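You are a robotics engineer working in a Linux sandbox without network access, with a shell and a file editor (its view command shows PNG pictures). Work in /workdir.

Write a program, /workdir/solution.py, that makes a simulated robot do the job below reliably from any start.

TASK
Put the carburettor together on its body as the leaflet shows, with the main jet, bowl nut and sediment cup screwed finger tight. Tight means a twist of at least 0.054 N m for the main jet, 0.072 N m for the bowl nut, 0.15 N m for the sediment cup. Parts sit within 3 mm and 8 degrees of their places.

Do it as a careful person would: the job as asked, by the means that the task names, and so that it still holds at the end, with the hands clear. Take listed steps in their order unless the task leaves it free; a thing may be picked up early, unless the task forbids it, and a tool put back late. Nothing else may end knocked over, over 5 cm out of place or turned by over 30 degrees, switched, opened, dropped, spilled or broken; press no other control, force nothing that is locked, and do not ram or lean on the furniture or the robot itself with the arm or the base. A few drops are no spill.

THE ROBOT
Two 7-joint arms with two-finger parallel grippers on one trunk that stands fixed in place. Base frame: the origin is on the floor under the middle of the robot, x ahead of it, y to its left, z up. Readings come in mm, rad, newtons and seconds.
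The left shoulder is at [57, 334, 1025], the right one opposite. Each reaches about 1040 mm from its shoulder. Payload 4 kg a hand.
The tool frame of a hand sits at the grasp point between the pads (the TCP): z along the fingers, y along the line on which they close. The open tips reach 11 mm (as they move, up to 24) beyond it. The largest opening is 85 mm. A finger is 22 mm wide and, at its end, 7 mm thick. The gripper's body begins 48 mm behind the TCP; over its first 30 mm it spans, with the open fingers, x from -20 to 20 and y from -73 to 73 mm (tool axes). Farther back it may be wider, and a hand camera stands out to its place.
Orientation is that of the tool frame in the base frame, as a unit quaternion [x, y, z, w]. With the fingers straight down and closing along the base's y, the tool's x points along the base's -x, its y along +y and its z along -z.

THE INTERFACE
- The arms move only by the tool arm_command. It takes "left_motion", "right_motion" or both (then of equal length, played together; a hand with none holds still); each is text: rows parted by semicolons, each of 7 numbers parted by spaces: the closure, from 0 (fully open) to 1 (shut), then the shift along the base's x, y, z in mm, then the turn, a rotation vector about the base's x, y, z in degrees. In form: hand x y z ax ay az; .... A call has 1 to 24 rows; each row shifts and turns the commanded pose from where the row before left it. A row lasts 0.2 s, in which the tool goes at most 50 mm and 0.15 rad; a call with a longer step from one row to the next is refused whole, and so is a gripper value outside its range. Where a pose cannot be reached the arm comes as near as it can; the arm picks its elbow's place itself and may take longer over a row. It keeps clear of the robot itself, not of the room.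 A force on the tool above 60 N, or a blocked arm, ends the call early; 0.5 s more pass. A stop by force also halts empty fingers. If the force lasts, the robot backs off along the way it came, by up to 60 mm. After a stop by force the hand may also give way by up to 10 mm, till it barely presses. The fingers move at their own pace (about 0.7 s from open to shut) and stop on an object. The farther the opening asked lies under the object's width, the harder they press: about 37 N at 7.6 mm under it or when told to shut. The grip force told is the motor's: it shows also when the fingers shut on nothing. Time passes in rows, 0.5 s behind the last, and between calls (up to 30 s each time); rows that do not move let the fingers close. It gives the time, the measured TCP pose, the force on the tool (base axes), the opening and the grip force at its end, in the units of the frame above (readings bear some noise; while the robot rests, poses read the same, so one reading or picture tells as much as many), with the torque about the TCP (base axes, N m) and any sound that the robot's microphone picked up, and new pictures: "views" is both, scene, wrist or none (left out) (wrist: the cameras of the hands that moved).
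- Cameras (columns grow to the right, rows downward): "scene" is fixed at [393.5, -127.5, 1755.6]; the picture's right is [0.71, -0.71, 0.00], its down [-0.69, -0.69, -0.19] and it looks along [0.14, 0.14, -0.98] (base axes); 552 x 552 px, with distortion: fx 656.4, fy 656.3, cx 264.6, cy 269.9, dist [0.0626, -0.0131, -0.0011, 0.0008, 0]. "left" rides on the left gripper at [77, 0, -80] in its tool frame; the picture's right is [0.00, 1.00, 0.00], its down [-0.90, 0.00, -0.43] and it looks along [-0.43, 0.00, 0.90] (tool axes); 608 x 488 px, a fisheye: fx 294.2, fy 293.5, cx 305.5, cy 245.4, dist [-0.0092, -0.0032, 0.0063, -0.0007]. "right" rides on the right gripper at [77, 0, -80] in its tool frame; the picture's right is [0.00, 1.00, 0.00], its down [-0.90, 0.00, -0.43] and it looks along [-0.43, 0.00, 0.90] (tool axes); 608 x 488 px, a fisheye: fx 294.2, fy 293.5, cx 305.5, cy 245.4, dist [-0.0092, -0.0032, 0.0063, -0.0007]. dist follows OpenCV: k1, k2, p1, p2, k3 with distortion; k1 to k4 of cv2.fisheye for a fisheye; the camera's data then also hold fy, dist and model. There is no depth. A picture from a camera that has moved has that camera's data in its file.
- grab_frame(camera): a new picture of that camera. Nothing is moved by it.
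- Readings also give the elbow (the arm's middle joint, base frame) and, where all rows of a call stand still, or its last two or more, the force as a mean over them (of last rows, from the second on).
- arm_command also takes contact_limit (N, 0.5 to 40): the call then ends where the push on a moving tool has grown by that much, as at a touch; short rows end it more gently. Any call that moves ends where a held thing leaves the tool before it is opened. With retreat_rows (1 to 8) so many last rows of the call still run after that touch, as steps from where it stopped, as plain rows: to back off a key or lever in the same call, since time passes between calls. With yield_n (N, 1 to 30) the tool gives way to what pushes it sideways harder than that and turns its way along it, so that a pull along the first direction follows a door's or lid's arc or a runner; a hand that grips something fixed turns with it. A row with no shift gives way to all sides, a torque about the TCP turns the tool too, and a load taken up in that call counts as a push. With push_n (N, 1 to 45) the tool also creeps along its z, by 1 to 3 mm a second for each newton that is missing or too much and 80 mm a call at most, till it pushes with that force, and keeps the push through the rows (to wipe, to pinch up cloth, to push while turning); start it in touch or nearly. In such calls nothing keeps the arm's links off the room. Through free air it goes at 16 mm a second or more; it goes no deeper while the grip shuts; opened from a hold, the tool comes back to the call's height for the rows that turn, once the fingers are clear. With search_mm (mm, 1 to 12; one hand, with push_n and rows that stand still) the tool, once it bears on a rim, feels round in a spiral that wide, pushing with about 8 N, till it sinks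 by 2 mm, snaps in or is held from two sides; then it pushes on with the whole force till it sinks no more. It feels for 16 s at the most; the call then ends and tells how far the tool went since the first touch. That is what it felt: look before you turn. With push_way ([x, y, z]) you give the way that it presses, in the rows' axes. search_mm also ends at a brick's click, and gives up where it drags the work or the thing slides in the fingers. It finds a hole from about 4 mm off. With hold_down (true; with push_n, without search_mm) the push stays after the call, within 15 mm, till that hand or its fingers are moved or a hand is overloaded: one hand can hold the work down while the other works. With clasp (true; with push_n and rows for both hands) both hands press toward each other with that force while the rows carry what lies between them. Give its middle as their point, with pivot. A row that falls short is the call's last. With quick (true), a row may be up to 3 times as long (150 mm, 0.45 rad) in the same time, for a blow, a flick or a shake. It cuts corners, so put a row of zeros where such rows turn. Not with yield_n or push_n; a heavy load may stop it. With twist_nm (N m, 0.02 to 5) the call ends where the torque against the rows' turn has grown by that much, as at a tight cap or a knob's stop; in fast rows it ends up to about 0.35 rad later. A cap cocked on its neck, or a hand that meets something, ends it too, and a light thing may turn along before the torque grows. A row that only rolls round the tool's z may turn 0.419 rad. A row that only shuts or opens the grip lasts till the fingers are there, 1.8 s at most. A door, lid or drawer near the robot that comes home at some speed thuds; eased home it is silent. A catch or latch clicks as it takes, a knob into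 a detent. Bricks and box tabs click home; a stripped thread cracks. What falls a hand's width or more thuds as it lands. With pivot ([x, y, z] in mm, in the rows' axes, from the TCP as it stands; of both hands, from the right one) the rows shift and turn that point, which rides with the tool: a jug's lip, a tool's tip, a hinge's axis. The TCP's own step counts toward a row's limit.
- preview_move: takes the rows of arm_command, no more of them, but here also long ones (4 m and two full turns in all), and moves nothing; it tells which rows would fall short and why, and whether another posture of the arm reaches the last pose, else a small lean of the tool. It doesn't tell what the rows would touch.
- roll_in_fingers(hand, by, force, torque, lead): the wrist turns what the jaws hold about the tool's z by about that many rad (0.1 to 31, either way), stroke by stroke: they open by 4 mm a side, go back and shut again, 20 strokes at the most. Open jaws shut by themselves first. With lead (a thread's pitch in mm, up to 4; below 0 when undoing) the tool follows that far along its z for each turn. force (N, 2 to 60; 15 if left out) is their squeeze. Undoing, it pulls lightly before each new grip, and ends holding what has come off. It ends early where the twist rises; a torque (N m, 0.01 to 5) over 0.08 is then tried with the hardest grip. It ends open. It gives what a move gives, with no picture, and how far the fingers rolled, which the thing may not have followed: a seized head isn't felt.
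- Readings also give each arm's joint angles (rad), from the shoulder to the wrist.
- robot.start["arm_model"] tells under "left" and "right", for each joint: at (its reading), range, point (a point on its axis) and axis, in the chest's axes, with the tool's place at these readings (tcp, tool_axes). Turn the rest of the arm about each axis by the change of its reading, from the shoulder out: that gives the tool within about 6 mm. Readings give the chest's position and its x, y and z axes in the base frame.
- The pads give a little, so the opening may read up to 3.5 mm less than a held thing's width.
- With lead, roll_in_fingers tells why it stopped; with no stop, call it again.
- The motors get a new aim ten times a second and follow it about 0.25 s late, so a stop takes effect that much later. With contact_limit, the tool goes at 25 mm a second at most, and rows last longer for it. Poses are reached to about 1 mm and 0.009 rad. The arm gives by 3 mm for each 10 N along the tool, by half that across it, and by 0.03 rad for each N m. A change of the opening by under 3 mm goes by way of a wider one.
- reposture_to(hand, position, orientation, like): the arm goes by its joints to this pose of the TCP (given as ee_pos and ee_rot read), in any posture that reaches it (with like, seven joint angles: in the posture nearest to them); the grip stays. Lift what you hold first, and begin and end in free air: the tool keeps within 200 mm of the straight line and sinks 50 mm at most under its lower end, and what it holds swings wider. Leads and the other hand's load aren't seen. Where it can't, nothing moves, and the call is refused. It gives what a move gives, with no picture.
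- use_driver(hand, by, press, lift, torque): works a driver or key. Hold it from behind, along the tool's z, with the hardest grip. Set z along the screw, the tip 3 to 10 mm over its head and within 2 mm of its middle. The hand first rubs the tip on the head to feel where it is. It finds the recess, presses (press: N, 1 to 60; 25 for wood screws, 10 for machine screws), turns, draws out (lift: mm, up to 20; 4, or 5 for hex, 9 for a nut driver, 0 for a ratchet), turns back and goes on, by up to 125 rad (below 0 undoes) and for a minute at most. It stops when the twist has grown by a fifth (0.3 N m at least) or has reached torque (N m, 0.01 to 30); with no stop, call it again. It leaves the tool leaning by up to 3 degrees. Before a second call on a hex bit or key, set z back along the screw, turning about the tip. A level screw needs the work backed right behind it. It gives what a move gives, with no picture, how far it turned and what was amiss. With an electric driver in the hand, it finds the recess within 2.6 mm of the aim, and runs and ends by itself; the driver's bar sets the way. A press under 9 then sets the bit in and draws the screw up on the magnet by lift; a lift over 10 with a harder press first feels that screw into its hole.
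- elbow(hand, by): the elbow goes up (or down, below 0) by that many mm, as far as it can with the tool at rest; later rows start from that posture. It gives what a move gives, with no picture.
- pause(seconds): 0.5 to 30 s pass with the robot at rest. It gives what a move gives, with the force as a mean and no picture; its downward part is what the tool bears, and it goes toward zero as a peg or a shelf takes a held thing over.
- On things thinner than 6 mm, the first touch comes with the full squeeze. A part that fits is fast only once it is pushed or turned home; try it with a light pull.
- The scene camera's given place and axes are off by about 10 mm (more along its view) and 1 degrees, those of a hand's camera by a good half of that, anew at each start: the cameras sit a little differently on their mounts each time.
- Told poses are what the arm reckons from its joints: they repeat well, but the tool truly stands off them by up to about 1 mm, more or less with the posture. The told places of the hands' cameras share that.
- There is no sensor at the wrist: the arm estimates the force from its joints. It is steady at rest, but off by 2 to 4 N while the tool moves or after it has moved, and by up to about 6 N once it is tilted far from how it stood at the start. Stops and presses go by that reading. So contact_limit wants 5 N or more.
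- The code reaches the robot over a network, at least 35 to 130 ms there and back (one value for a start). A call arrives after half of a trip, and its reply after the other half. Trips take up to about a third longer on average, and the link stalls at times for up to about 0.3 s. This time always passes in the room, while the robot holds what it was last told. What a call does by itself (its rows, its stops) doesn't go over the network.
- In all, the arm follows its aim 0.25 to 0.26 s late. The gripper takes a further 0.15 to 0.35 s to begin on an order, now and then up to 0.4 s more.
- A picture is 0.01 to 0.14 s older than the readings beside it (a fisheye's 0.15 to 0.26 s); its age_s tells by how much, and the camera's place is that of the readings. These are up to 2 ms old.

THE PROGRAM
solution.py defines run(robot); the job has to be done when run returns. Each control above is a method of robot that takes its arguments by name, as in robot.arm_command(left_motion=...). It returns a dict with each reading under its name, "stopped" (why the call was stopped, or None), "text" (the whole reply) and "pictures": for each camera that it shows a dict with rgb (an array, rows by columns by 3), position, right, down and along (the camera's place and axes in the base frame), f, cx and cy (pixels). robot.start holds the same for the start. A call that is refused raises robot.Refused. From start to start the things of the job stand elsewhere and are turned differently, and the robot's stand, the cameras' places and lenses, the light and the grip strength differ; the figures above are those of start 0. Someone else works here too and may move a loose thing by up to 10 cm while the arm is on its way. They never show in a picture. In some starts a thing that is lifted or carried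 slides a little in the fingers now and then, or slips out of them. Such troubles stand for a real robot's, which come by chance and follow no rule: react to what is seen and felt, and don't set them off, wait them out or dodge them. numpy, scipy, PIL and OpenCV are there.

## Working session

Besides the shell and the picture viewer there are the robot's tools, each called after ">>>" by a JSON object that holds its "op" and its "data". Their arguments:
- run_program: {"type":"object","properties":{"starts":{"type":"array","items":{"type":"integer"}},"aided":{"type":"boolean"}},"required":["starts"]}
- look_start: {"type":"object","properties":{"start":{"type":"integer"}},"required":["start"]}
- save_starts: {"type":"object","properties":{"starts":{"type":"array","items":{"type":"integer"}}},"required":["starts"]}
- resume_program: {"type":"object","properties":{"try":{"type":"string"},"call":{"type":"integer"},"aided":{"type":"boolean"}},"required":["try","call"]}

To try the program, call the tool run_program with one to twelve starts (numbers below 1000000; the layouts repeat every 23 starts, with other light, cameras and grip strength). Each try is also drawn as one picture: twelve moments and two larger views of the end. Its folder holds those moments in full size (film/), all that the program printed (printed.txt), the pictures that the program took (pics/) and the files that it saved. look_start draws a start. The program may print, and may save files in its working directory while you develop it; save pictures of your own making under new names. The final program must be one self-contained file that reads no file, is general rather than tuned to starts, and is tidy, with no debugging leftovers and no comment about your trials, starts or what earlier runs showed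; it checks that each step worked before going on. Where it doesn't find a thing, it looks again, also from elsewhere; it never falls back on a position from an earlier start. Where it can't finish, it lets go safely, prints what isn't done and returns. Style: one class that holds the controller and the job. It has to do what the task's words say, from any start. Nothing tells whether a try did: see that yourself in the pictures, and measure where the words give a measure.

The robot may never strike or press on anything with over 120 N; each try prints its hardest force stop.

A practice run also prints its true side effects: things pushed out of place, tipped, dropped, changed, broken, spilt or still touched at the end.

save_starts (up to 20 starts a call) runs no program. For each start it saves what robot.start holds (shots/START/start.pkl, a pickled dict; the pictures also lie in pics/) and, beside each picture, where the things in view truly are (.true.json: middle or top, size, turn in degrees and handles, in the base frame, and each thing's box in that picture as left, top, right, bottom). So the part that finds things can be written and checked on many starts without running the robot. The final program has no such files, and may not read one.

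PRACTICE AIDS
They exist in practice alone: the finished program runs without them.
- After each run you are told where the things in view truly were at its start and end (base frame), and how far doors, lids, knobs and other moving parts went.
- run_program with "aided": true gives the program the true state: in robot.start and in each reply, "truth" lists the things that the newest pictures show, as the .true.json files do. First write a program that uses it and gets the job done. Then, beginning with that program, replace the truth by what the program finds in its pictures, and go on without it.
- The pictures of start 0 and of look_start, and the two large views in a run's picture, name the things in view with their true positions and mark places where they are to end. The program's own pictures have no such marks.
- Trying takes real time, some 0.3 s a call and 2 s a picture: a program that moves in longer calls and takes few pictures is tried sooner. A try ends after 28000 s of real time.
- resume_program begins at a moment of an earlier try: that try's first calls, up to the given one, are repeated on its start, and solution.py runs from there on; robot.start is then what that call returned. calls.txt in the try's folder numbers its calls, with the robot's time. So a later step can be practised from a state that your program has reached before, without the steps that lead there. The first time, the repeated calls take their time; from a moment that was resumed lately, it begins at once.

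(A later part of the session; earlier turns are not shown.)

```bash
cd /workdir && cat src/a_*.py
```

```text
"""Puts a float carburettor together with the right hand and its camera.

Every thing on the table is a model of simple prisms. The models are found in the pictures by
their edges and colours, and they also tell where the hand has room. Lengths are in mm and
angles in degrees. A model's z axis points up as it sits in the finished carburettor.
"""
from types import SimpleNamespace as Record

import cv2
import numpy as np
from scipy.spatial import KDTree
from scipy.spatial.distance import cdist
from scipy.spatial.transform import Rotation

X, Y, Z = np.eye(3)
# Materials. ANY is for solids that only stand for the room something takes.
BRASS, STEEL, CAST, CREAM, BLACK, RED, GREEN, BLUE, MESH, PAINT, WOOD, PAPER, ANY = range(13)


def changed(record, **fields):
    return Record(**{**vars(record), **fields})


def unit(vectors):
    return vectors / (np.linalg.norm(vectors, axis=-1, keepdims=True) + 1e-12)


def wrap(angle):
    return (angle + 180) % 360 - 180


def bearing(vector):
    return np.degrees(np.arctan2(vector[1], vector[0]))


def turn(degrees):
    """The matrix of a rotation vector."""
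    return Rotation.from_rotvec(degrees, degrees=True).as_matrix()


def turn_between(start, end):
    return Rotation.from_matrix(end @ start.T).as_rotvec(degrees=True)


def tilt(thing):
    """The angle between a thing's z axis and the upright."""
    return np.degrees(np.arccos(thing.axes[2, 2].clip(-1, 1)))


def hand_axes(heading, lean):
    """Tool axes: the camera is on the heading's side, and the fingers lean toward it."""
    return turn(heading * Z) @ turn(-lean * Y) @ np.diag([1., -1., -1.])


def heading_and_lean(axes):
    """The inverse of hand_axes."""
    forward = unit(np.cross(Z, axes[:, 1]))
    return bearing(forward), np.degrees(np.arctan2(forward @ axes[:, 2], -axes[2, 2]))


def grid(*spans, step):
    """Offsets that reach so far to both sides along each axis."""
    ticks = [np.arange(-(span // step), span // step + 1) * step for span in spans]
    return np.stack(np.meshgrid(*ticks), -1).reshape(-1, len(spans))


def between(sides, point):
    left, right, front, back = sides
    return left < point[0] < right and front < point[1] < back


def solid(foot, head, low, high, material, bore=0., middle=(0, 0)):
    """The solid between two level convex outlines, with an upright round bore at its middle."""
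    return Record(material=material, bore=bore, middle=np.array(middle, float), weight=float(material != ANY),
                  bottom=np.c_[foot, np.full(len(foot), low)],
                  top=np.c_[head, np.full(len(head), high)])


def circle(radius, at=(0, 0), sides=36):
    angles = (np.arange(sides) + .5) * 2 * np.pi / sides
    return radius * np.c_[np.cos(angles), np.sin(angles)] + at


def oblong(left, right, front, back):
    return np.array([[left, front], [right, front], [right, back], [left, back]], float)


def disc(radius, low, high, material, at=(0, 0), bore=0., top_radius=None):
    return solid(circle(radius, at), circle(top_radius or radius, at), low, high, material, bore, at)


def hexagon(across, low, high, material, bore=0.):
    outline = circle(across / np.sqrt(3), sides=6)
    return solid(outline, outline, low, high, material, bore)


def block(left, right, front, back, low, high, material):
    outline = oblong(left, right, front, back)
    return solid(outline, outline, low, high, material, middle=outline.mean(0))


def telling(piece, weight):
    """A solid whose edges count for more than their length, since they tell the most."""
    piece.weight = weight
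    return piece


def model(*solids, step=.7, axes=np.eye(3)):
    """Samples of the solids' edges and faces, and the planes that bound each solid, turned to the axes."""
    edges, faces, hulls = [], [], []

    def shares(length):
        count = max(1, round(length / step))
        return (np.arange(count)[:, None] + .5) / count

    def add_edge(start, end, one, other):
        length = np.linalg.norm(end - start)
        along = shares(length)
        weight = length / len(along) * piece.weight
        edges.extend([*point, *(end - start) / length, *one, *other, weight]
                     for point in start + along * (end - start))

    def add_face(a, b, c, d, normal, material):
        width = np.linalg.norm(b - a + c - d) / 2
        height = np.linalg.norm(d - a + c - b) / 2
        u, v = shares(width / 2), shares(height / 2)[:, None]
        points = ((1 - v) * (a + u * (b - a)) + v * (d + u * (c - d))).reshape(-1, 3)
        faces.extend([*point, *normal, material, width * height / len(points)] for point in points)

    for piece in solids:
        bottom, top, sides = piece.bottom, piece.top, len(piece.top)
        normals = unit(np.cross(np.roll(bottom, -1, 0) - bottom, top - bottom))
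        if piece.bore < .6 * np.linalg.norm(top[0, :2] - piece.middle):
            reaches = np.r_[(normals * top).sum(1), top[0, 2], -bottom[0, 2]]
            hulls.append((np.vstack([normals, Z, -Z]) @ axes.T, reaches))
        for i in range(sides):
            add_face(bottom[i - 1], bottom[i], top[i], top[i - 1], normals[i - 1], piece.material)
            add_edge(bottom[i], top[i], normals[i - 1], normals[i])
        for rim, facing in (top, Z), (bottom, -Z):
            centre = np.r_[piece.middle, rim[0, 2]]
            inner = centre + piece.bore * unit(rim - centre)
            for i in range(sides):
                add_edge(rim[i - 1], rim[i], normals[i - 1], facing)
                add_face(rim[i - 1], rim[i], inner[i], inner[i - 1], facing, piece.material)
            mouth = np.c_[circle(piece.bore, piece.middle), np.full(36, rim[0, 2])]
            for i in range(36 if piece.bore else 0):
                add_edge(mouth[i - 1], mouth[i], facing, unit(centre - mouth[i]))
    edges, faces = np.array(edges), np.array(faces)
    edges[:, :12] = edges[:, :12] @ np.kron(np.eye(4), axes.T)
    faces[:, :6] = faces[:, :6] @ np.kron(np.eye(2), axes.T)
    points = np.vstack([edges[:, :3], faces[:, :3]])
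    points = points[np.unique((points / step).round(), axis=0, return_index=True)[1]]
    return Record(edges=edges, faces=faces, hulls=hulls, points=points, radius=np.linalg.norm(points, axis=1).max())


def placed(shape, origin, axes=np.eye(3)):
    return Record(shape=shape, origin=np.array(origin, float), axes=axes)


def resting(shape, point, level, axes):
    """The shape with these axes, over the point and down on the level."""
    return placed(shape, [*point[:2], level - (shape.edges[:, :3] @ axes[2]).min()], axes)


def in_world(thing, points):
    return np.asarray(points) @ thing.axes.T + thing.origin


def in_thing(thing, points):
    return (np.asarray(points) - thing.origin) @ thing.axes


def sunk(thing, others):
    """The share of a thing that lies well inside the others."""
    points = in_world(thing, thing.shape.points[::3])
    inside = np.zeros(len(points), bool)
    for other in others:
        for normals, reaches in other.shape.hulls:
            inside |= (in_thing(other, points) @ normals.T < reaches - 1.5).all(1)
    return inside.mean()


def grip_on(thing, tcp, axes):
    """The thing as it lies in the axes of a hand at this pose."""
    return placed(thing.shape, (thing.origin - tcp) @ axes, axes.T @ thing.axes)


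def carried(grip, tcp, axes):
    return placed(grip.shape, tcp + axes @ grip.origin, axes @ grip.axes)


def holding(grip, origin, axes):
    """The pose of the hand that holds a thing at this origin and with these axes."""
    axes = axes @ grip.axes.T
    return origin - axes @ grip.origin, axes


def paced(steps, pace):
    """The same way in rows of at most pace mm and 8 degrees that set off and end gently."""
    effort = np.maximum(np.linalg.norm(steps[:, :3], axis=1) / pace,
                        np.linalg.norm(steps[:, 3:], axis=1) / 8) + 1e-6
    rows = np.r_[.4, np.ones(int(effort.sum()) + 1), .4]
    marks = np.r_[0, np.cumsum(rows)] * effort.sum() / rows.sum()
    sums = np.vstack([np.zeros(6), np.cumsum(steps, 0)])
    way = [np.interp(marks, np.r_[0, np.cumsum(effort)], column) for column in sums.T]
    return np.diff(np.transpose(way), axis=0)
```

```bash
cd /workdir && cat build.sh; cat src/b_*.py; cat src/d_*.py
```

```text
#!/bin/bash
# build.sh [resume-run part-name] ; STOP=part ; FINAL=1
cd /workdir; cat src/[a-g]_*.py > solution.py
[ -n "$FINAL" ] && exit
R=None; [ -n "$1" ] && R="'/workdir/runs/$1/ck_${2// /_}.pkl'" && grep "CHECKPOINT $2 [0-9]" runs/$1/log.txt
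echo "RESUME=$R; STOP='$STOP'" >> solution.py; cat dev/harness.py >> solution.py; [ -n "$EXTRA" ] && cat $EXTRA >> solution.py; python3 -m py_compile solution.py


SEAT, BOSS = (0, -15.5), (68, 0)
BODY = model(
    block(-59.3, 94.3, -44.3, 47.3, 0, 6, PAINT),
    *[disc(4.6, 6, 7, STEEL, (x, y)) for x in (-50, 85) for y in (-35, 38)],
    block(-35, 35, 33.4, 38.6, 6, 52.5, PAINT),
    block(-29, 29, -33, 33, 12, 47, ANY),
    block(30, 55, -7, 7, 41, 54, ANY),
    disc(32, 54.3, 60, CAST),
    disc(26.4, 60, 66, CAST, bore=24),
    disc(6.9, 60, 79, CAST),
    disc(6.9, 79, 80, CAST, bore=3.25, top_radius=6),
    disc(5.2, 60, 65, BRASS, SEAT, bore=3),
    block(-8.8, -5.5, -23.1, -16, 60, 83, CAST),
    block(5.5, 8.8, -23.1, -16, 60, 83, CAST),
    disc(14.9, 41, 60, CAST, BOSS),
    disc(9, 60, 68, CAST, BOSS, bore=6.35),
    block(65, 71, -35, -15, 45, 51, ANY),
    step=1.5)
PLATE = model(block(-59.3, 94.3, -44.3, 47.3, 0, 6, PAINT), step=4)
LEAFLET = model(solid(oblong(-210, 210, 0, 193), oblong(-210, 210, 134, 136), 0, 265, PAPER, middle=(0, 135)), step=5)
FLOAT_OUTLINE = np.array([turn(angle * Z)[:2, 0] * 22.8 for angle in np.linspace(61, 299, 25)])
# The loose things, the most telling first.
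SHAPES = {
    'jet board': model(block(-85, 85, -55, 55, 0, 12, WOOD), block(-24, -16, 14, 38, 12, 20, WOOD),
                       block(56, 64, 8.5, 43.5, 12, 20, WOOD), disc(2, 12, 20, WOOD, (20, 26)),
                       *[disc(radius, 11.9, 12.1, BLACK, (x, -28))
                         for x, radius in ((-60, 3.5), (-20, 3.3), (20, 3), (60, 6.2))], step=1.5),
    'float bowl': model(disc(29.2, -14.9, 13.3, BRASS), disc(29.2, 13.3, 14.6, BRASS, top_radius=28),
                        disc(27, -15, -14.9, BRASS), telling(disc(2.8, 14.6, 14.7, BRASS), 9), step=1),
    'seal board': model(block(-42, 42, -42, 42, 0, 10, WOOD), block(-20, -12, -34, 34, 10, 18, WOOD),
                        block(12, 20, -34, 34, 10, 18, WOOD), step=1.5),
    'notched rest': model(block(-16, 16, -16, 16, 0, 4.6, WOOD), block(-6, 6, -6, 6, 4.6, 13.8, WOOD)),
    'float': model(solid(FLOAT_OUTLINE, FLOAT_OUTLINE, -7.8, 7.8, CREAM, bore=7.7),
                   telling(block(11, 23.2, -4.8, 4.8, 1.3, 2.2, STEEL), 5), step=1),
    'bowl seal': model(disc(29.6, -.4, .4, BLACK, bore=26.7), disc(29, -1, 1, ANY, bore=27), step=1),
    'cup seal': model(disc(13.5, -.8, 1, GREEN, bore=9.9)),
    'fibre washer': model(disc(7.8, -.6, 1, RED, bore=3.1)),
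    'hinge pin': model(disc(1.4, -12.9, 12.9, STEEL), *[telling(disc(1.4, z, z + .1, STEEL), 3) for z in (-13, 12.9)],
                       axes=turn(90 * X)),
    'sediment cup': model(disc(12.9, -16.5, 7, CAST), disc(12.9, 7, 9, CAST, top_radius=11.8),
                          hexagon(15.4, 9, 16.5, CAST)),
    'main jet': model(disc(2.6, -14, -9, BRASS), hexagon(11.7, -9, 1, BRASS), disc(2.3, 1, 13.8, BRASS)),
    'fuel strainer': model(disc(5.9, -11, -9, BLUE), disc(5.9, -9, -1, MESH), disc(5.9, -1, 1, BLUE),
                           disc(5.9, 1, 9, MESH), disc(5.9, 9, 11, BLUE)),
    'bowl nut': model(hexagon(14, -5.5, 5.5, STEEL, bore=2.7)),
    'emulsion tube': model(disc(2.4, -10, -9.4, BRASS, top_radius=2.9), disc(2.9, -9.4, 9.4, BRASS),
                           disc(2.9, 9.4, 10, BRASS, top_radius=2.4)),
    'float needle': model(disc(1.1, -10, -8, RED, top_radius=2.7), disc(2.7, -8, 9.7, STEEL))}
# The turn about z after which a thing that is not round looks the same again.
PERIODS = {'jet board': 360, 'seal board': 180, 'notched rest': 90, 'float': 360, 'hinge pin': 180,
           'sediment cup': 60, 'main jet': 60, 'bowl nut': 60}
# By how much the parts may have fallen over; by less than 60 they lean on something.
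FALLS = {'float bowl': (180, 90, 20), 'float': (180, -90, 20), 'bowl seal': (12,), 'sediment cup': (180, 90, 45),
         'main jet': (107, 90, 45), 'fuel strainer': (90, 45), 'bowl nut': (90, 45), 'emulsion tube': (90, 40),
         'float needle': (90, 40)}
# The thin parts are laid out on holders, where they are looked for first.
HOLDERS = {'bowl seal': ('seal board', (0, 0, 19)), 'cup seal': ('jet board', (60, 26, 21)),
           'fibre washer': ('jet board', (-20, 26, 21)), 'hinge pin': ('notched rest', (0, 0, 15))}


def part(seat, sign, proof, width, tips, entry, rest=None, floor=None, give=2.5, squeeze=0, ahead=0, aside=0,
         ways=range(0, 360, 10), leeway=3, within=.4, sag=.3, reversible=False, keyed=False, pitch=0, twist=0):
    """How a part is held and put in. Heights are those of its middle, in the body's axes.

    seat: where it ends. sign, proof: the merits from which pictures show it loose, and in its seat.
    width, squeeze: its width in the grip and the opening asked. ways: headings to take it from.
    tips: the fingertips' height on it. ahead, aside: its place between the pads.
    entry: just clear of what it goes into. rest: where it comes to bear.
    floor: for a part that is let fall, the lowest that the fingertips may go instead.
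    give: how far short of that it may stop. within: how exactly it is brought over its seat.
    sag: how far it may tilt as it is gripped.
    leeway: how much more than it must the hand may lean as it puts the part in.
    reversible: it is the same from both ends. keyed: its x axis must end toward the body's front.
    pitch, twist: of its thread, and when it is tight.
    """
    slipped = max(width - 3.5, squeeze + .7)
    return Record(**locals())


FLATS = range(30, 360, 60)
# The parts in the leaflet's order.
PARTS = {
    'emulsion tube': part((0, 0, 64), .2, .11, 5.9, tips=2, entry=90, floor=82, within=.25, reversible=True),
    'main jet': part((0, 0, 89), .19, None, 12, tips=-4.5, entry=94, rest=92, give=1.3, ways=FLATS, pitch=.8, twist=.054),
    'float needle': part((*SEAT, 64), .16, .16, 5.5, tips=4.5, entry=78.2, floor=83.7, give=1.3, ahead=4, within=.2),
    'float': part((0, 0, 74), .26, .38, 46, tips=-4, entry=98, rest=74, squeeze=38, leeway=10, keyed=True,
                  ways=[way + off for way in (0, 180) for off in range(-44, 45, 11)]),
    'hinge pin': part((0, -19.7, 79), .15, .15, 26, tips=-4, entry=84.5, rest=79, give=3.6, ahead=5, ways=(0, 180),
                      sag=1.5, keyed=True),
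    'bowl seal': part((0, 0, 61), .33, .44, 4.5, tips=-3.2, entry=86, floor=83, squeeze=3, aside=26.95, leeway=20, sag=3),
    'float bowl': part((0, 0, 77), .24, .32, 58.5, tips=-5, entry=98, rest=77, squeeze=50, leeway=10),
    'fibre washer': part((0, 0, 93), .3, .38, 16, tips=-2.5, entry=104, rest=95.5, leeway=20, sag=1.5),
    'bowl nut': part((0, 0, 100), .23, None, 14, tips=-3, entry=108.5, rest=104.5, give=2, ways=FLATS, reversible=True,
                     pitch=.8, twist=.072),
    'fuel strainer': part((*BOSS, 71), .22, .26, 12, tips=2, entry=79, rest=71, leeway=8, reversible=True),
    'cup seal': part((*BOSS, 61), .35, .35, 27, tips=-3, entry=69, floor=60.7, squeeze=23, leeway=20, sag=1.5),
    'sediment cup': part((*BOSS, 78.8), .2, None, 25.8, tips=-6.5, entry=98.5, rest=82.5, give=1.3, pitch=1.25, twist=.15)}


def fingertip(gap):
    """How far the fingertips reach beyond the TCP at this opening."""
    return np.sqrt(57.15 ** 2 - (gap / 2 - 5.4) ** 2) - 32.95


def hand_boxes(gap):
    """The low and high corners of boxes that enclose the +y half of the hand, in tool axes."""
    inner, tip = gap / 2, fingertip(gap)
    boxes = np.array([[-11, inner, tip - 38, 11, inner + 7.5, tip],
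                      [-9, inner, tip - 45, 9, inner + 14, tip - 9],
                      [-15, inner, -60, 15, inner + 33, tip - 41],
                      [-20, 0, -80, 20, 73, -42],
                      [-42, 0, -140, 42, 50, -78],
                      [0, 0, -125, 105, 30, -65],
                      [-50, 0, -360, 50, 50, -140]])
    return boxes[:, :3], boxes[:, 3:]


# How much more room each of these boxes is given than the fingers' ends.
MARGINS = np.array([0, 0, 2, 4, 4, 4, 4])


# For each material: log(red / green), log(blue / green) and log(green), then the spread of each.
COLOURS = np.array([[.15, -.55, -.2, .09, .2, .6],
                    [.02, -.03, -.1, .06, .08, .8],
                    [.01, -.03, -.1, .03, .04, .6],
                    [.02, -.12, .5, .04, .06, .35],
                    [.0, -.03, -1.1, .13, .18, .4],
                    [.62, -.2, -.35, .2, .13, .4],
                    [-.35, -.38, -.1, .18, .12, .4],
                    [-.27, .38, -.35, .15, .16, .65],
                    [-.1, .14, -.05, .13, .17, .55],
                    [-.21, .21, -.35, .07, .06, .45],
                    [.17, -.31, .25, .045, .07, .4],
                    [.01, -.03, .55, .05, .06, .25]], np.float32)
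TABLE_COLOUR = np.array([0, 0, -.22, .04, .05, .17], np.float32)
FAINT, COLOUR_WEIGHT, DOUBT = .025, .2, .02
MIDDLE = np.array([304, 244])


LEAST_RADIUS, MOST_AZIMUTH, EASY_ROLL, MOST_ROLL = 262, 75, 160, 173
CAMERA = np.array([77, 0, -80])
PARKED = np.array([200, 70, 175])
# Ways from pose to pose: so far drawn in, so far raised, and whether the hand is set upright.
DETOURS = [(inward, upward, upright) for inward, upward in (
    (0, 0), (0, 40), (0, 80), (70, 40), (70, 100), (140, 100), (70, 200), (140, 300)) for upright in (0, 1)]
# Where a part may lie, on the body and on the table it is screwed to: the height, the sides in the
# body's axes, and how many spots are tried there. Then places from which to look the table over.
TABLE = -471, 506, -199, 282
SEARCH_LEVELS = (95, (-35, 35, -35, 35), 1), (65, (-35, 85, -35, 35), 2), (10, np.add(TABLE, [-10, 10, -20, 0]), 8)
STATIONS = [(330, 110), (337, -60), (207, -60), (17, -100), (-173, -60), (-303, -60), (-300, 110)]
MORE_STATIONS = [(-420, 20), (450, 20), (-110, -150), (140, -150), (-200, 200), (230, 200)]
# Merits from which a fit is worth a closer look, is believed, and is beyond doubt.
POSSIBLE, LIKELY, SURE = .12, .2, .36
PLAY, HOVER, TRIES = 11, 22, 5
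# Where, in the body's axes, a part is tried if it does not go in at once.
FEELS = np.array([[0, 0, 0], [0, -.6, 0], [0, .6, 0], [0, 0, 0], [.6, 0, 0], [-.6, 0, 0], [0, -1.2, 0], [0, 1.2, 0]])
LEANS = *range(-35, -10, 5), *range(-10, 11, 2), *range(15, 66, 5)


class Mishap(Exception):
    """Something went wrong that another try may mend."""


class Lost(Exception):
    """A part is nowhere to be seen."""


class Assembly:
    """The robot's controller and the job."""

    def __init__(self, robot):
        self.robot = robot
        self.state = {}
        self.note(robot.start)
        arm = robot.start['arm_model']['right']
        joints = np.array(arm['point'])
        self.shoulder = np.r_[joints[0, :2], joints[1, 2]] + robot.start['chest position']
        self.links = np.linalg.norm(joints[[3, 5]] - joints[[1, 3]], axis=1)
        self.hand_length = np.linalg.norm(arm['tcp'] - joints[5])
        self.closure = 0.
        self.table = 740.
        self.mount = None
        self.things = {}
        self.failures = []
        self.handled = set()
        self.held = self.grip = self.first_grip = None
        self.glimpses = []
```

```bash
cd /workdir && cat src/c_*.py
```

```text
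def new_view(picture, tcp, axes, gap):
    """A hand picture with its edge and colour maps, both relative to the table's grey."""
    rgb = cv2.GaussianBlur(picture['rgb'].astype(np.float32), (0, 0), .7) + 4
    pixels = rgb[20:330:4, 90:520:4].reshape(-1, 3)
    pixels = pixels[(pixels[:, 1] > 50) & (pixels[:, 1] < 210)]
    tints = np.log(pixels[:, [0, 2]] / pixels[:, 1:2])
    tint = np.zeros(2)
    for spread in .25, .15, .1, .06:
        distance = np.linalg.norm(tints - tint, axis=1)
        plain = distance <= max(spread, np.percentile(distance, 5))
        tint = np.median(tints[plain], axis=0)
    rgb /= np.median(pixels[plain], axis=0)
    across, down = (cv2.Sobel(rgb, -1, *order) / 8 for order in ((1, 0), (0, 1)))
    red, green, blue = np.log(rgb).transpose(2, 0, 1)
    low, high = hand_boxes(gap)
    boxes = [np.r_[side * np.eye(3), -side * np.eye(3)] for side in (np.ones(3), np.array([1, -1, 1]))]
    hand = Record(hulls=[(planes, np.r_[b, -a] + .6) for planes in boxes for a, b in zip(low[:4], high[:4])],
                  radius=110)
    return Record(
        slopes=np.dstack([(a * b).mean(2) for a, b in ((across, across), (across, down), (down, down))]),
        colours=np.dstack([red - green, blue - green, green]),
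        told=Rotation.from_matrix(np.transpose([picture[k] for k in ('right', 'down', 'along')])).as_matrix(),
        focal=np.array([picture['f'], picture['fy']]), centre=np.array([picture['cx'], picture['cy']]),
        distortion=np.r_[picture['dist'][::-1], 1], hand=placed(hand, tcp, axes), covers=[])


def mounted(view, mount):
    """The view from a camera that sits at mount: its place from the TCP and its turn, in told axes."""
    return changed(view, eye=view.hand.origin + view.told @ mount[:3], facing=view.told @ turn(mount[3:]))


def from_hand(view, things):
    """The view in the axes of the hand that took it, with the things that then stood around."""
    hand, *covers = (grip_on(thing, view.hand.origin, view.hand.axes) for thing in (view.hand, *things))
    return changed(view, eye=in_thing(view.hand, view.eye), facing=view.hand.axes.T @ view.facing,
                   hand=hand, covers=covers)


def project(view, points):
    local = (points - view.eye) @ view.facing
    aside = np.hypot(local[..., :1], local[..., 1:2]) + 1e-9
    angle = np.minimum(np.arctan2(aside, local[..., 2:]), 1.3)
    return local[..., :2] / aside * angle * np.polyval(view.distortion, angle ** 2) * view.focal + view.centre


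def rays(view, pixels):
    plane = (pixels - view.centre) / view.focal
    bent = np.linalg.norm(plane, axis=1, keepdims=True) + 1e-9
    angle = bent / np.polyval(view.distortion, bent ** 2)
    return np.c_[plane / bent * np.sin(angle), np.cos(angle)] @ view.facing.T


def sample(image, pixels):
    """The image's values at an array of pixels with two leading axes."""
    return cv2.remap(image, pixels.astype(np.float32), None, cv2.INTER_LINEAR, borderMode=cv2.BORDER_REPLICATE)


def hidden(eye, points, things):
    """Which points lie behind or in one of the things, as seen from the eye."""
    behind = np.zeros(len(points), bool)
    for thing in things:
        start = in_thing(thing, points)
        way = in_thing(thing, eye) - start
        nearest = start + way * (-(start * way).sum(1) / (way * way).sum(1)).clip(0, 1)[:, None]
        near = ~behind & ((nearest * nearest).sum(1) < thing.shape.radius ** 2)
        start, way = start[near], way[near]
        for normals, reaches in thing.shape.hulls if len(way) else ():
            rate = way @ normals.T + 1e-9
            crossing = (reaches - .15 - start @ normals.T) / rate
            behind[near] |= np.where(rate < 0, crossing, 0).max(1).clip(0) < np.where(rate > 0, crossing, 1).min(1)
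    return behind


def in_sight(view, points, things):
    """Which points the picture shows, neither behind the hand nor behind one of the things."""
    pixels = project(view, points)
    inside = (np.linalg.norm((pixels - view.centre) / view.focal, axis=1) < 1) & (abs(pixels - MIDDLE) < MIDDLE - 6).all(1)
    return inside & ~hidden(view.eye, points, [view.hand, *view.covers, *things])


def shown(thing, view, others, count):
    """Evenly spread samples of the edges and of the faces that the view shows of a thing."""
    eye = in_thing(thing, view.eye)
    edges, faces = thing.shape.edges, thing.shape.faces
    sight = unit(eye - edges[:, :3])
    one, other = (edges[:, 6:9] * sight).sum(1), (edges[:, 9:12] * sight).sum(1)
    sharp = (edges[:, 6:9] * edges[:, 9:12]).sum(1) < .9
    drawn = (one * other < 0) | sharp & (one + other > 0)
    lengths = drawn * edges[:, 12] * np.linalg.norm(np.cross(sight, edges[:, 3:6]), axis=1)
    areas = faces[:, 7] * (faces[:, 3:6] * unit(eye - faces[:, :3])).sum(1).clip(0) * (faces[:, 6] != ANY)
    materials = faces[:, 6].astype(int)
    areas /= np.sqrt(np.bincount(materials, areas) + .01 * areas.sum())[materials]
    kept = []
    for samples, weights in (edges, lengths), (faces, areas):
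        sums = np.cumsum(weights)
        samples = samples[np.searchsorted(sums, (np.arange(count) + .5) / count * sums[-1])]
        kept.append(samples[in_sight(view, in_world(thing, samples[:, :3]), [thing, *others])])
    return kept


def edge_normals(thing, view, edges):
    """Where edge samples lie in the picture, and the directions across them."""
    pixels = project(view, in_world(thing, edges[:, :3]))
    along = unit(project(view, in_world(thing, edges[:, :3] + .05 * edges[:, 3:6])) - pixels)
    return pixels, along[:, ::-1] * [1, -1]


def edge_slopes(view, pixels, normals):
    """The picture's slope across and along edges with these normals."""
    xx, xy, yy = np.moveaxis(sample(view.slopes, pixels), -1, 0)
    x, y = normals.T
    across = xx * x * x + 2 * xy * x * y + yy * y * y
    return np.sqrt(across.clip(0)), np.sqrt((xx + yy - across).clip(0))


def colour_match(colours, materials):
    """From 1 for the colour of each material down to -1 for another; the table's own grey tells nothing."""
    def like(known):
        return 1 / (1 + (((colours - known[..., :3]) / known[..., 3:]) ** 2).sum(-1) ** 2 / 40)
    not_wood = 1 - .7 * like(COLOURS[WOOD]) * (materials == BRASS)
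    return like(COLOURS[materials]) * not_wood * (2 - like(TABLE_COLOUR)) - 1


def cleared(view, things):
    """The view without the edges that these things account for."""
    known = np.zeros(view.slopes.shape[:2], np.uint8)
    for thing in things:
        pixels = project(view, in_world(thing, shown(thing, view, things, 900)[0][:, :3])).round().astype(int)
        known[pixels[:, 1], pixels[:, 0]] = 1
    known = cv2.dilate(known, cv2.getStructuringElement(cv2.MORPH_ELLIPSE, (7, 7)))
    return changed(view, slopes=view.slopes * (1 - known[..., None]))


def scores(thing, views, others=(), shifts=np.zeros((1, 3)), count=90):
    """How well the thing's edges and colours agree with the views, at each of the shifts."""
    total, weights = np.zeros((2, len(shifts))), 1e-9
    for view in views:
        edges, faces = shown(thing, view, others, count)
        if min(len(edges), len(faces)) < count / 8:
            continue
        pixels = project(view, in_world(thing, edges[:, :3]) + shifts[:, None])
        across, along = edge_slopes(view, pixels, edge_normals(thing, view, edges)[1])
        colours = sample(view.colours, project(view, in_world(thing, faces[:, :3]) + shifts[:, None]))
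        weight = len(edges) / np.linalg.norm(view.eye - thing.origin) ** 2
        total[0] += weight * (across / (across + FAINT) - along / (along + FAINT)).mean(1)
        total[1] += weight * COLOUR_WEIGHT * colour_match(colours, faces[:, 6].astype(int)).mean(1)
        weights += weight * (.85 + .15 * count / len(edges))
    return total / weights


def matches(thing, view, others, reach, count):
    """For the thing's edge samples, the edges in the picture within reach pixels."""
    edges = shown(thing, view, others, count)[0]
    if len(edges) < 5:
        return []
    pixels, normals = edge_normals(thing, view, edges)
    offsets = np.arange(-reach - .5, reach + .6, .5)
    across, along = edge_slopes(view, pixels + offsets[:, None, None] * normals, normals)
    before, here, after = across[:-3], across[1:-2], across[2:-1]
    merit = (across / (across + FAINT) - along / (along + FAINT))[1:-2] * (here > before) * (here >= after)
    best = (merit / (1 + (offsets[1:-2, None] / reach) ** 2)).argmax(0)
    column = np.arange(len(edges))
    left, top, right = (across[np.clip(best + k, 0, len(offsets) - 1), column] for k in (-1, 1, 3))
    offset = offsets[best + 1] + (.5 * (right - left) / (2 * top - left - right + 1e-9)).clip(-.5, .5)
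    return [Record(view=view, points=edges[:, :3], normals=normals,
                   pixels=pixels + offset[:, None] * normals, weights=merit[best, column].clip(0))]


def shifted(thing, change, frame=np.eye(3)):
    """The thing after a shift and a turn that are given in the frame's axes."""
    return placed(thing.shape, thing.origin + frame @ change[:3], turn(frame @ change[3:6]) @ thing.axes)


def solve(residuals, weights, slack, spread, change=None):
    """The change of some values, each within about its slack, that best cancels the residuals."""
    change = np.zeros(len(slack)) if change is None else change
    free = np.diag(slack)[np.flatnonzero(slack)]
    scaled = np.linalg.lstsq(free.T, change, rcond=None)[0]
    for _ in range(4):
        misses = residuals(scaled @ free)
        rates = np.array([residuals(scaled @ free + 1e-4 * row) - misses for row in free]) * 1e4
        trust = weights / (1 + (misses / spread) ** 2)
        scaled -= np.linalg.solve((rates * trust) @ rates.T + np.eye(len(free)), rates @ (trust * misses) + scaled)
    return scaled @ free


def misses(thing, found, mount=None):
    """By how many pixels the thing's edges miss those that were found."""
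    return np.concatenate([
        ((project(m.view if mount is None else mounted(m.view, mount), in_world(thing, m.points)) - m.pixels)
         * m.normals).sum(1) for m in found])


def refine(thing, views, others, slack, reaches=(4, 2.5, 1.5), count=250, frame=np.eye(3)):
    """The thing shifted and turned, within the six slacks, so that its edges fit the views."""
    change = np.zeros(6)
    for reach in reaches:
        found = [m for view in views for m in matches(shifted(thing, change, frame), view, others, reach, count)]
        if found:
            change = solve(lambda x: misses(shifted(thing, x, frame), found),
                           np.concatenate([m.weights for m in found]), slack, reach / 3, change)
    return shifted(thing, change, frame)


def merit(thing, views, others=(), shifts=np.zeros((1, 3)), count=200):
    return scores(thing, views, others, shifts, count).sum(0)


def search(starts, views, others, span, keep=3):
    """The merit of the best fit to the views, and that fit, from starts shifted level by up to span."""
    scale = max(view.focal[0] / np.linalg.norm(view.eye - starts[0].origin) for view in views)
    step = np.clip(2.2 / scale, span / 10, span / 3)
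    shifts = grid(span, span, 0, step=step)
    options = []
    for thing in starts:
        merits = merit(thing, views, others, shifts, 60)
        options.append((merits.max(), placed(thing.shape, thing.origin + shifts[merits.argmax()], thing.axes)))
    reaches = np.geomspace(max(4, 2 * step * scale), 1.5, 4)
    fits = []
    for _, thing in sorted(options, key=lambda option: -option[0])[:keep]:
        askew = round(tilt(thing)) % 90 > 0
        fit = refine(thing, views, others, [step, step, .1 + askew, 8 * askew, 8 * askew, 8], reaches, 150)
        fits.append((merit(fit, views, others)[0] - DOUBT * (int(tilt(thing) > 1) + askew), fit))
    return best_of(fits)


def best_of(options):
    return max(options, key=lambda option: option[0])


def spots(shape, views, height, others, count):
    """The likeliest places, at this height, for a thing of this shape's colours and size."""
    areas = np.bincount(shape.faces[:, 6].astype(int), shape.faces[:, 7], ANY + 1)[:ANY]
    size = np.sqrt(areas.sum() / 6)
    width = max(.35 * size, .8 * np.linalg.norm(shape.points[:, :2], axis=1).min())
    found = []
    for view in views:
        blur = max(2.5, width * view.focal[0] / (view.eye[2] - height))
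        evidence = np.max([colour_match(view.colours, m) for m in np.flatnonzero(areas > .1 * areas.sum())], 0)
        evidence = (evidence + .7).clip(0, 1.2)
        if size < 30:
            slopes = view.slopes * (evidence / (view.slopes[..., 0] + view.slopes[..., 2] + 2 * FAINT ** 2))[..., None]
            xx, xy, yy = cv2.GaussianBlur(slopes, (0, 0), blur, borderType=cv2.BORDER_CONSTANT).transpose(2, 0, 1)
            evidence = xx + yy - np.hypot(xx - yy, 2 * xy)
        else:
            evidence = cv2.GaussianBlur(evidence, (0, 0), blur, borderType=cv2.BORDER_CONSTANT)
        rows, columns = np.nonzero((evidence == cv2.dilate(evidence, np.ones((7, 7)))) & (evidence > .03))
        sights = rays(view, np.c_[columns, rows])
        points = view.eye + sights * ((height - view.eye[2]) / np.minimum(sights[:, 2:], -.01))
        free = in_sight(view, points - 12 * sights, others) & (sights[:, 2] < -.45)
        free &= ~hidden(view.eye, points + 15 * sights, [other for other in others if other.shape is LEAFLET])
        found += zip(evidence[rows, columns][free], points[free])
    if not found:
        return []
    strengths, points = map(np.array, zip(*sorted(found, key=lambda spot: -spot[0])[:2000]))
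    strengths /= np.sqrt(1 + sum(in_sight(view, points + 10 * Z, others) for view in views))
    near = cdist(points, points) < 6 + size / 3
    best = []
    while len(best) < count and strengths.any():
        group = near[(near @ strengths).argmax()] * strengths
        best.append(group @ points / group.sum())
        strengths = strengths * (np.linalg.norm(points - best[-1], axis=1) > 8 + size / 2) * (group == 0)
    return best


def calibrate(body, views, mount, rise=20):
    """The body's place, at most about rise higher or lower, and the camera's mount, from views of the body."""
    found = []
    for view in views:
        view = [mounted(view, mount)]
        shifts = grid(16, 16, 0, step=1.)
        own = placed(BODY, body.origin + shifts[merit(body, view, (), shifts).argmax()], body.axes)
        own = refine(own, view, (), [5, 5, 10, 1, 1, 3], (5, 3, 2), 600)
        found += matches(own, view[0], (), 2, 600)
    slack = [20, 20, rise, 0, 0, 5, 6, 6, 6, 1, 1, 1]
    change = None
    for spread in 10, 3, 1, .5, .5:
        change = solve(lambda x: misses(shifted(body, x), found, mount + x[6:]),
                       np.concatenate([m.weights for m in found]), slack, spread, change)
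        if spread <= 1:
            found = [m for view in views
                     for m in matches(shifted(body, change), mounted(view, mount + change[6:]), (), 2, 1200)]
    return shifted(body, change), mount + change[6:]
```

```bash
cd /workdir && cat src/e_*.py
```

```text
    # ---- the arm ----

    def note(self, reply):
        self.state.update(reply)
        self.tcp = np.array(self.state['right_ee_pos'])
        self.axes = Rotation.from_quat(self.state['right_ee_rot']).as_matrix()
        self.gap = self.state['right_finger_gap']
        return self.state['stopped']

    def send(self, steps, **options):
        """Plays rows of shifts and turns; returns why they were stopped, or None."""
        rows = [' '.join(f'{value:.4f}' for value in (self.closure, *step)) for step in steps]
        for first in range(0, len(rows), 24):
            motion = ';'.join(rows[first:first + 24])
            if self.note(self.robot.arm_command(right_motion=motion, **options)) or 'out of reach' in self.state['text']:
                break
        if self.held and (self.gap < PARTS[self.held].slipped or 'left the tool' in (self.state['stopped'] or '')):
            name = self.held
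            self.let_go()
            self.things[name].origin[2] = self.table + 10
            raise Mishap('it slipped out of the fingers')
        return self.state['stopped']

    def let_go(self):
        """Notes the held part as loose, where it is now."""
        self.things[self.held] = carried(self.grip, self.tcp, self.axes)
        self.held = self.grip = None

    def open_to(self, gap):
        self.closure = float(np.clip(1 - gap / 85, 0, 1))
        self.send([np.zeros(6)])

    def move(self, tcp, axes=None, pace=20, **options):
        """A straight move, at most pace mm a row."""
        step = np.r_[tcp - self.tcp, np.zeros(3) if axes is None else turn_between(self.axes, axes)]
        count = int(max(np.linalg.norm(step[:3]) / pace, np.linalg.norm(step[3:]) / 8)) + 1
        return self.send([step / count] * count, **options)

    def spin(self, degrees, pace=3, **options):
        """Turns the hand about its fingers' axis, at most pace degrees a row."""
        count = int(abs(degrees) / pace) + 1
        return self.send([np.r_[0, 0, 0, degrees / count * self.axes[:, 2]]] * count, **options)

    def feel_to(self, tcp, axes=None):
        """A slow move that ends at a touch; returns how far short it ended."""
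        self.move(tcp, axes, pace=2, contact_limit=6)
        return np.linalg.norm(tcp - self.tcp)

    def steer(self, tcp, axes, point, within):
        """Takes a pose so that this point in the tool's axes is within so many mm, closer than shifts alone can."""
        for _ in range(14):
            lever = self.axes @ point
            shift = tcp - self.tcp
            miss = (shift + axes @ point - lever) * [1, 1, 0]
            if np.linalg.norm(miss) < within and abs(shift[2]) < .7:
                return
            if np.linalg.norm(shift[:2]) > .8 or abs(shift[2]) > .7:
                step = np.r_[.7 * shift, 0, 0, 0]
            elif np.linalg.norm(turn_between(self.axes, axes)[:2]) > 1.5:
                step = np.r_[miss, turn_between(self.axes, axes) / 2]
            else:
                step = np.r_[0, 0, 0, np.degrees(.8 * np.cross(lever, miss)[:2] / (lever @ lever)), 0]
            self.send([step])

    def polar(self, tcp, axes):
        """A pose as the wrist's radius and azimuth about the shoulder, height, roll and lean."""
        heading, lean = heading_and_lean(axes)
        wrist = tcp - self.hand_length * hand_axes(heading, lean)[:, 2] - self.shoulder
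        return np.array([np.hypot(*wrist[:2]), bearing(wrist), tcp[2], wrap(heading - bearing(wrist)), lean])

    def cartesian(self, radius, azimuth, height, roll, lean):
        """The inverse of polar, with the radius kept to what the arm can do."""
        axes = hand_axes(azimuth + roll, lean)
        rise = height - self.hand_length * axes[2, 2] - self.shoulder[2]
        radius = np.clip(radius, LEAST_RADIUS, np.sqrt((self.links.sum() - 4) ** 2 - rise ** 2))
        wrist = self.shoulder + turn(azimuth * Z) @ [radius, 0, rise]
        return wrist + self.hand_length * axes[:, 2], axes

    def posture(self, tcp, axes):
        """The joint angles for a pose, with the elbow at its highest."""
        wrist = tcp - self.hand_length * axes[:, 2] - self.shoulder
        upper, fore, span = *self.links, np.linalg.norm(wrist)
        bend = np.arccos(np.clip((span ** 2 - upper ** 2 - fore ** 2) / (2 * upper * fore), -1, 1))
        pitch = np.arccos(wrist[2] / span) - np.arctan2(fore * np.sin(bend), upper + fore * np.cos(bend))
        azimuth = np.arctan2(wrist[1], wrist[0])
        forearm = Rotation.from_euler('ZY', [azimuth, pitch + bend]).as_matrix()
        swing, flex, roll = Rotation.from_matrix(forearm.T @ axes * [-1, -1, 1]).as_euler('ZYZ')
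        return np.array([azimuth, pitch, 0, bend, -swing, flex, -roll])

    def reachable(self, tcp, axes, most_roll=EASY_ROLL):
        """Whether the arm can take the pose with its wrist neither straight nor at a stop."""
        place = self.polar(tcp, axes)
        span = np.linalg.norm(tcp - self.hand_length * axes[:, 2] - self.shoulder)
        swing, flex, roll = np.degrees(self.posture(tcp, axes)[4:])
        return (place[0] > LEAST_RADIUS - .1 and place[1] < MOST_AZIMUTH and span < self.links.sum() - 3.9
                and 11 < flex < 113 and abs(swing) < 110 and max(abs(roll), abs(place[3])) <= most_roll)

    def least_lean(self, point):
        """The least lean with which the fingertips reach a point in the body's axes."""
        body = self.things['body']
        attitudes = [hand_axes(bearing(body.axes[:, 1]), lean) for lean in range(15)]
        return np.argmax([self.reachable(in_world(body, point) - fingertip(0) * axes[:, 2], axes) for axes in attitudes])

    def others(self, name=None):
        return [thing for key, thing in self.things.items() if key not in (name, self.held)]

    def obstacles(self, name=None):
        """Points on the surfaces of all known things but this one and the held one."""
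        return np.vstack([np.zeros((1, 3))] + [in_world(thing, thing.shape.points) for thing in self.others(name)])

    def room(self, tcp, axes, gap, points, grip=None):
        """The least distance from the hand, and a thing in its grip, to the points."""
        local = (points - tcp) @ axes
        low, high = hand_boxes(gap)
        mirrored = np.c_[local[:, 0], abs(local[:, 1]), local[:, 2]]
        boxes = [(mirrored, *box) for box in zip(low, high, MARGINS)]
        if grip is not None:
            load = in_world(grip, grip.shape.points)
            boxes.append((local, load.min(0), load.max(0), 0))
        squares = [(np.maximum(np.maximum(low - cloud, cloud - high), 0) ** 2).sum(1) for cloud, low, high, _ in boxes]
        return min(np.sqrt(square.min()) - box[3] for square, box in zip(squares, boxes))

    def over_table(self, tcp, axes, gap):
        """The least height of the hand over the table."""
        low, high = hand_boxes(gap)
        low[:, 1] = -high[:, 1]
        return tcp[2] - self.table + (np.minimum(low * axes[2], high * axes[2]).sum(1) - MARGINS).min()

    def travel(self, tcp, axes):
        """Goes to a pose in free air, round or over whatever is in the way; returns whether it got there."""
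        start, end = self.polar(self.tcp, self.axes), self.polar(tcp, axes)
        wrist = np.degrees(self.state['right_joint angles'][6])
        start[3] = wrist + wrap(start[3] - wrist)
        points = self.obstacles()[::5]
        span = np.linalg.norm(tcp - self.tcp) / 20 + abs(end - start)[3:].max() / 8
        routes = []
        for inward, upward, upright in DETOURS:
            shares = np.linspace(0, 1, int(span + (inward + upward) / 10) + 4)
            bulge = np.minimum(1, 5 * np.minimum(shares, 1 - shares))
            ahead = np.clip(1.2 * shares - .1, 0, 1) if upward else shares
            places = start + np.outer(ahead, end - start) + np.outer(bulge, [-inward, 0, upward, 0, 0])
            places[:, 4] -= upright * bulge * places[:, 4].clip(0)
            route = [self.cartesian(*place) for place in places]
            rooms = np.array([self.room(*pose, self.gap, points, self.grip) for pose in route])
            wanted = np.minimum(22, np.minimum(rooms[0] + 100 * shares, rooms[-1] + 100 * (1 - shares)))
            awkward = sum(not self.reachable(*pose, 180) for pose in route[1:-1])
            routes.append(((rooms - wanted).min() - 2 * min(awkward, 5), route))
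            if routes[-1][0] > -2:
                break
        poses = [(self.tcp, self.axes)] + max(routes, key=lambda option: option[0])[1][1:]
        steps = np.array([np.r_[b[0] - a[0], turn_between(a[1], b[1])] for a, b in zip(poses, poses[1:])])
        if self.send(paced(steps, 45 if self.held is None else 30)):
            raise Mishap('the hand was stopped on its way')
        self.raise_elbow()
        return np.linalg.norm(poses[-1][0] - self.tcp) < 8 and np.linalg.norm(turn_between(self.axes, poses[-1][1])) < 5

    def reach(self, tcp, axes):
        if not self.travel(tcp, axes):
            raise Mishap('the arm did not get there')

    def raise_elbow(self):
        highest = self.shoulder[2] + self.links[0] * np.cos(self.posture(self.tcp, self.axes)[1])
        droop = highest - self.state['right_elbow'][2]
        if droop > 30:
            self.note(self.robot.elbow(hand='right', by=droop - 5))

    def viewpoint(self, target, roll=0, lean=-10, back=75, aside=0, name=None):
        """The free pose nearest to the wished one whose fingers point at the target, with nothing between."""
        options = []
        for extra in 0, 25, 50, 100, 200:
            for turned in range(-150, 151, 15):
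                for leaned in range(-30, 61, 10):
                    axes = hand_axes(bearing(target - self.shoulder) + turned, leaned)
                    wished = target - axes @ [0, aside, back + extra]
                    cost = abs(turned - roll) / 3 + abs(leaned - lean) + extra
                    options.append((cost, wished, axes))
        points, others = self.obstacles()[::5], self.others(name)
        best = np.inf, None
        for cost, wished, axes in sorted(options, key=lambda option: option[0]):
            if cost >= best[0]:
                break
            pose = self.cartesian(*self.polar(wished, axes))
            cost += 1.5 * np.linalg.norm(pose[0] - wished)
            if cost < best[0] and self.over_table(*pose, self.gap) > 25 and self.reachable(*pose):
                if name is not None:
                    cost += 60 * hidden(pose[0] + pose[1] @ CAMERA, target + grid(3, 3, 3, step=3), others).mean()
                if cost < best[0] and self.room(*pose, self.gap, points) > 12:
                    best = cost, pose
        if best[1] is None:
            raise Mishap('the hand cannot look there')
        return best[1]

    def park_left_hand(self):
        start = np.array(self.state['left_ee_pos'])
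        shoulder = self.shoulder * [1, -1, 1]
        swing = wrap(bearing(PARKED) - bearing(start - shoulder))
        step = np.r_[shoulder + PARKED - start, 0, 0, swing] / 20
        row = ' '.join(f'{value:.3f}' for value in (0, *step))
        self.note(self.robot.arm_command(left_motion=';'.join([row] * 20)))
```

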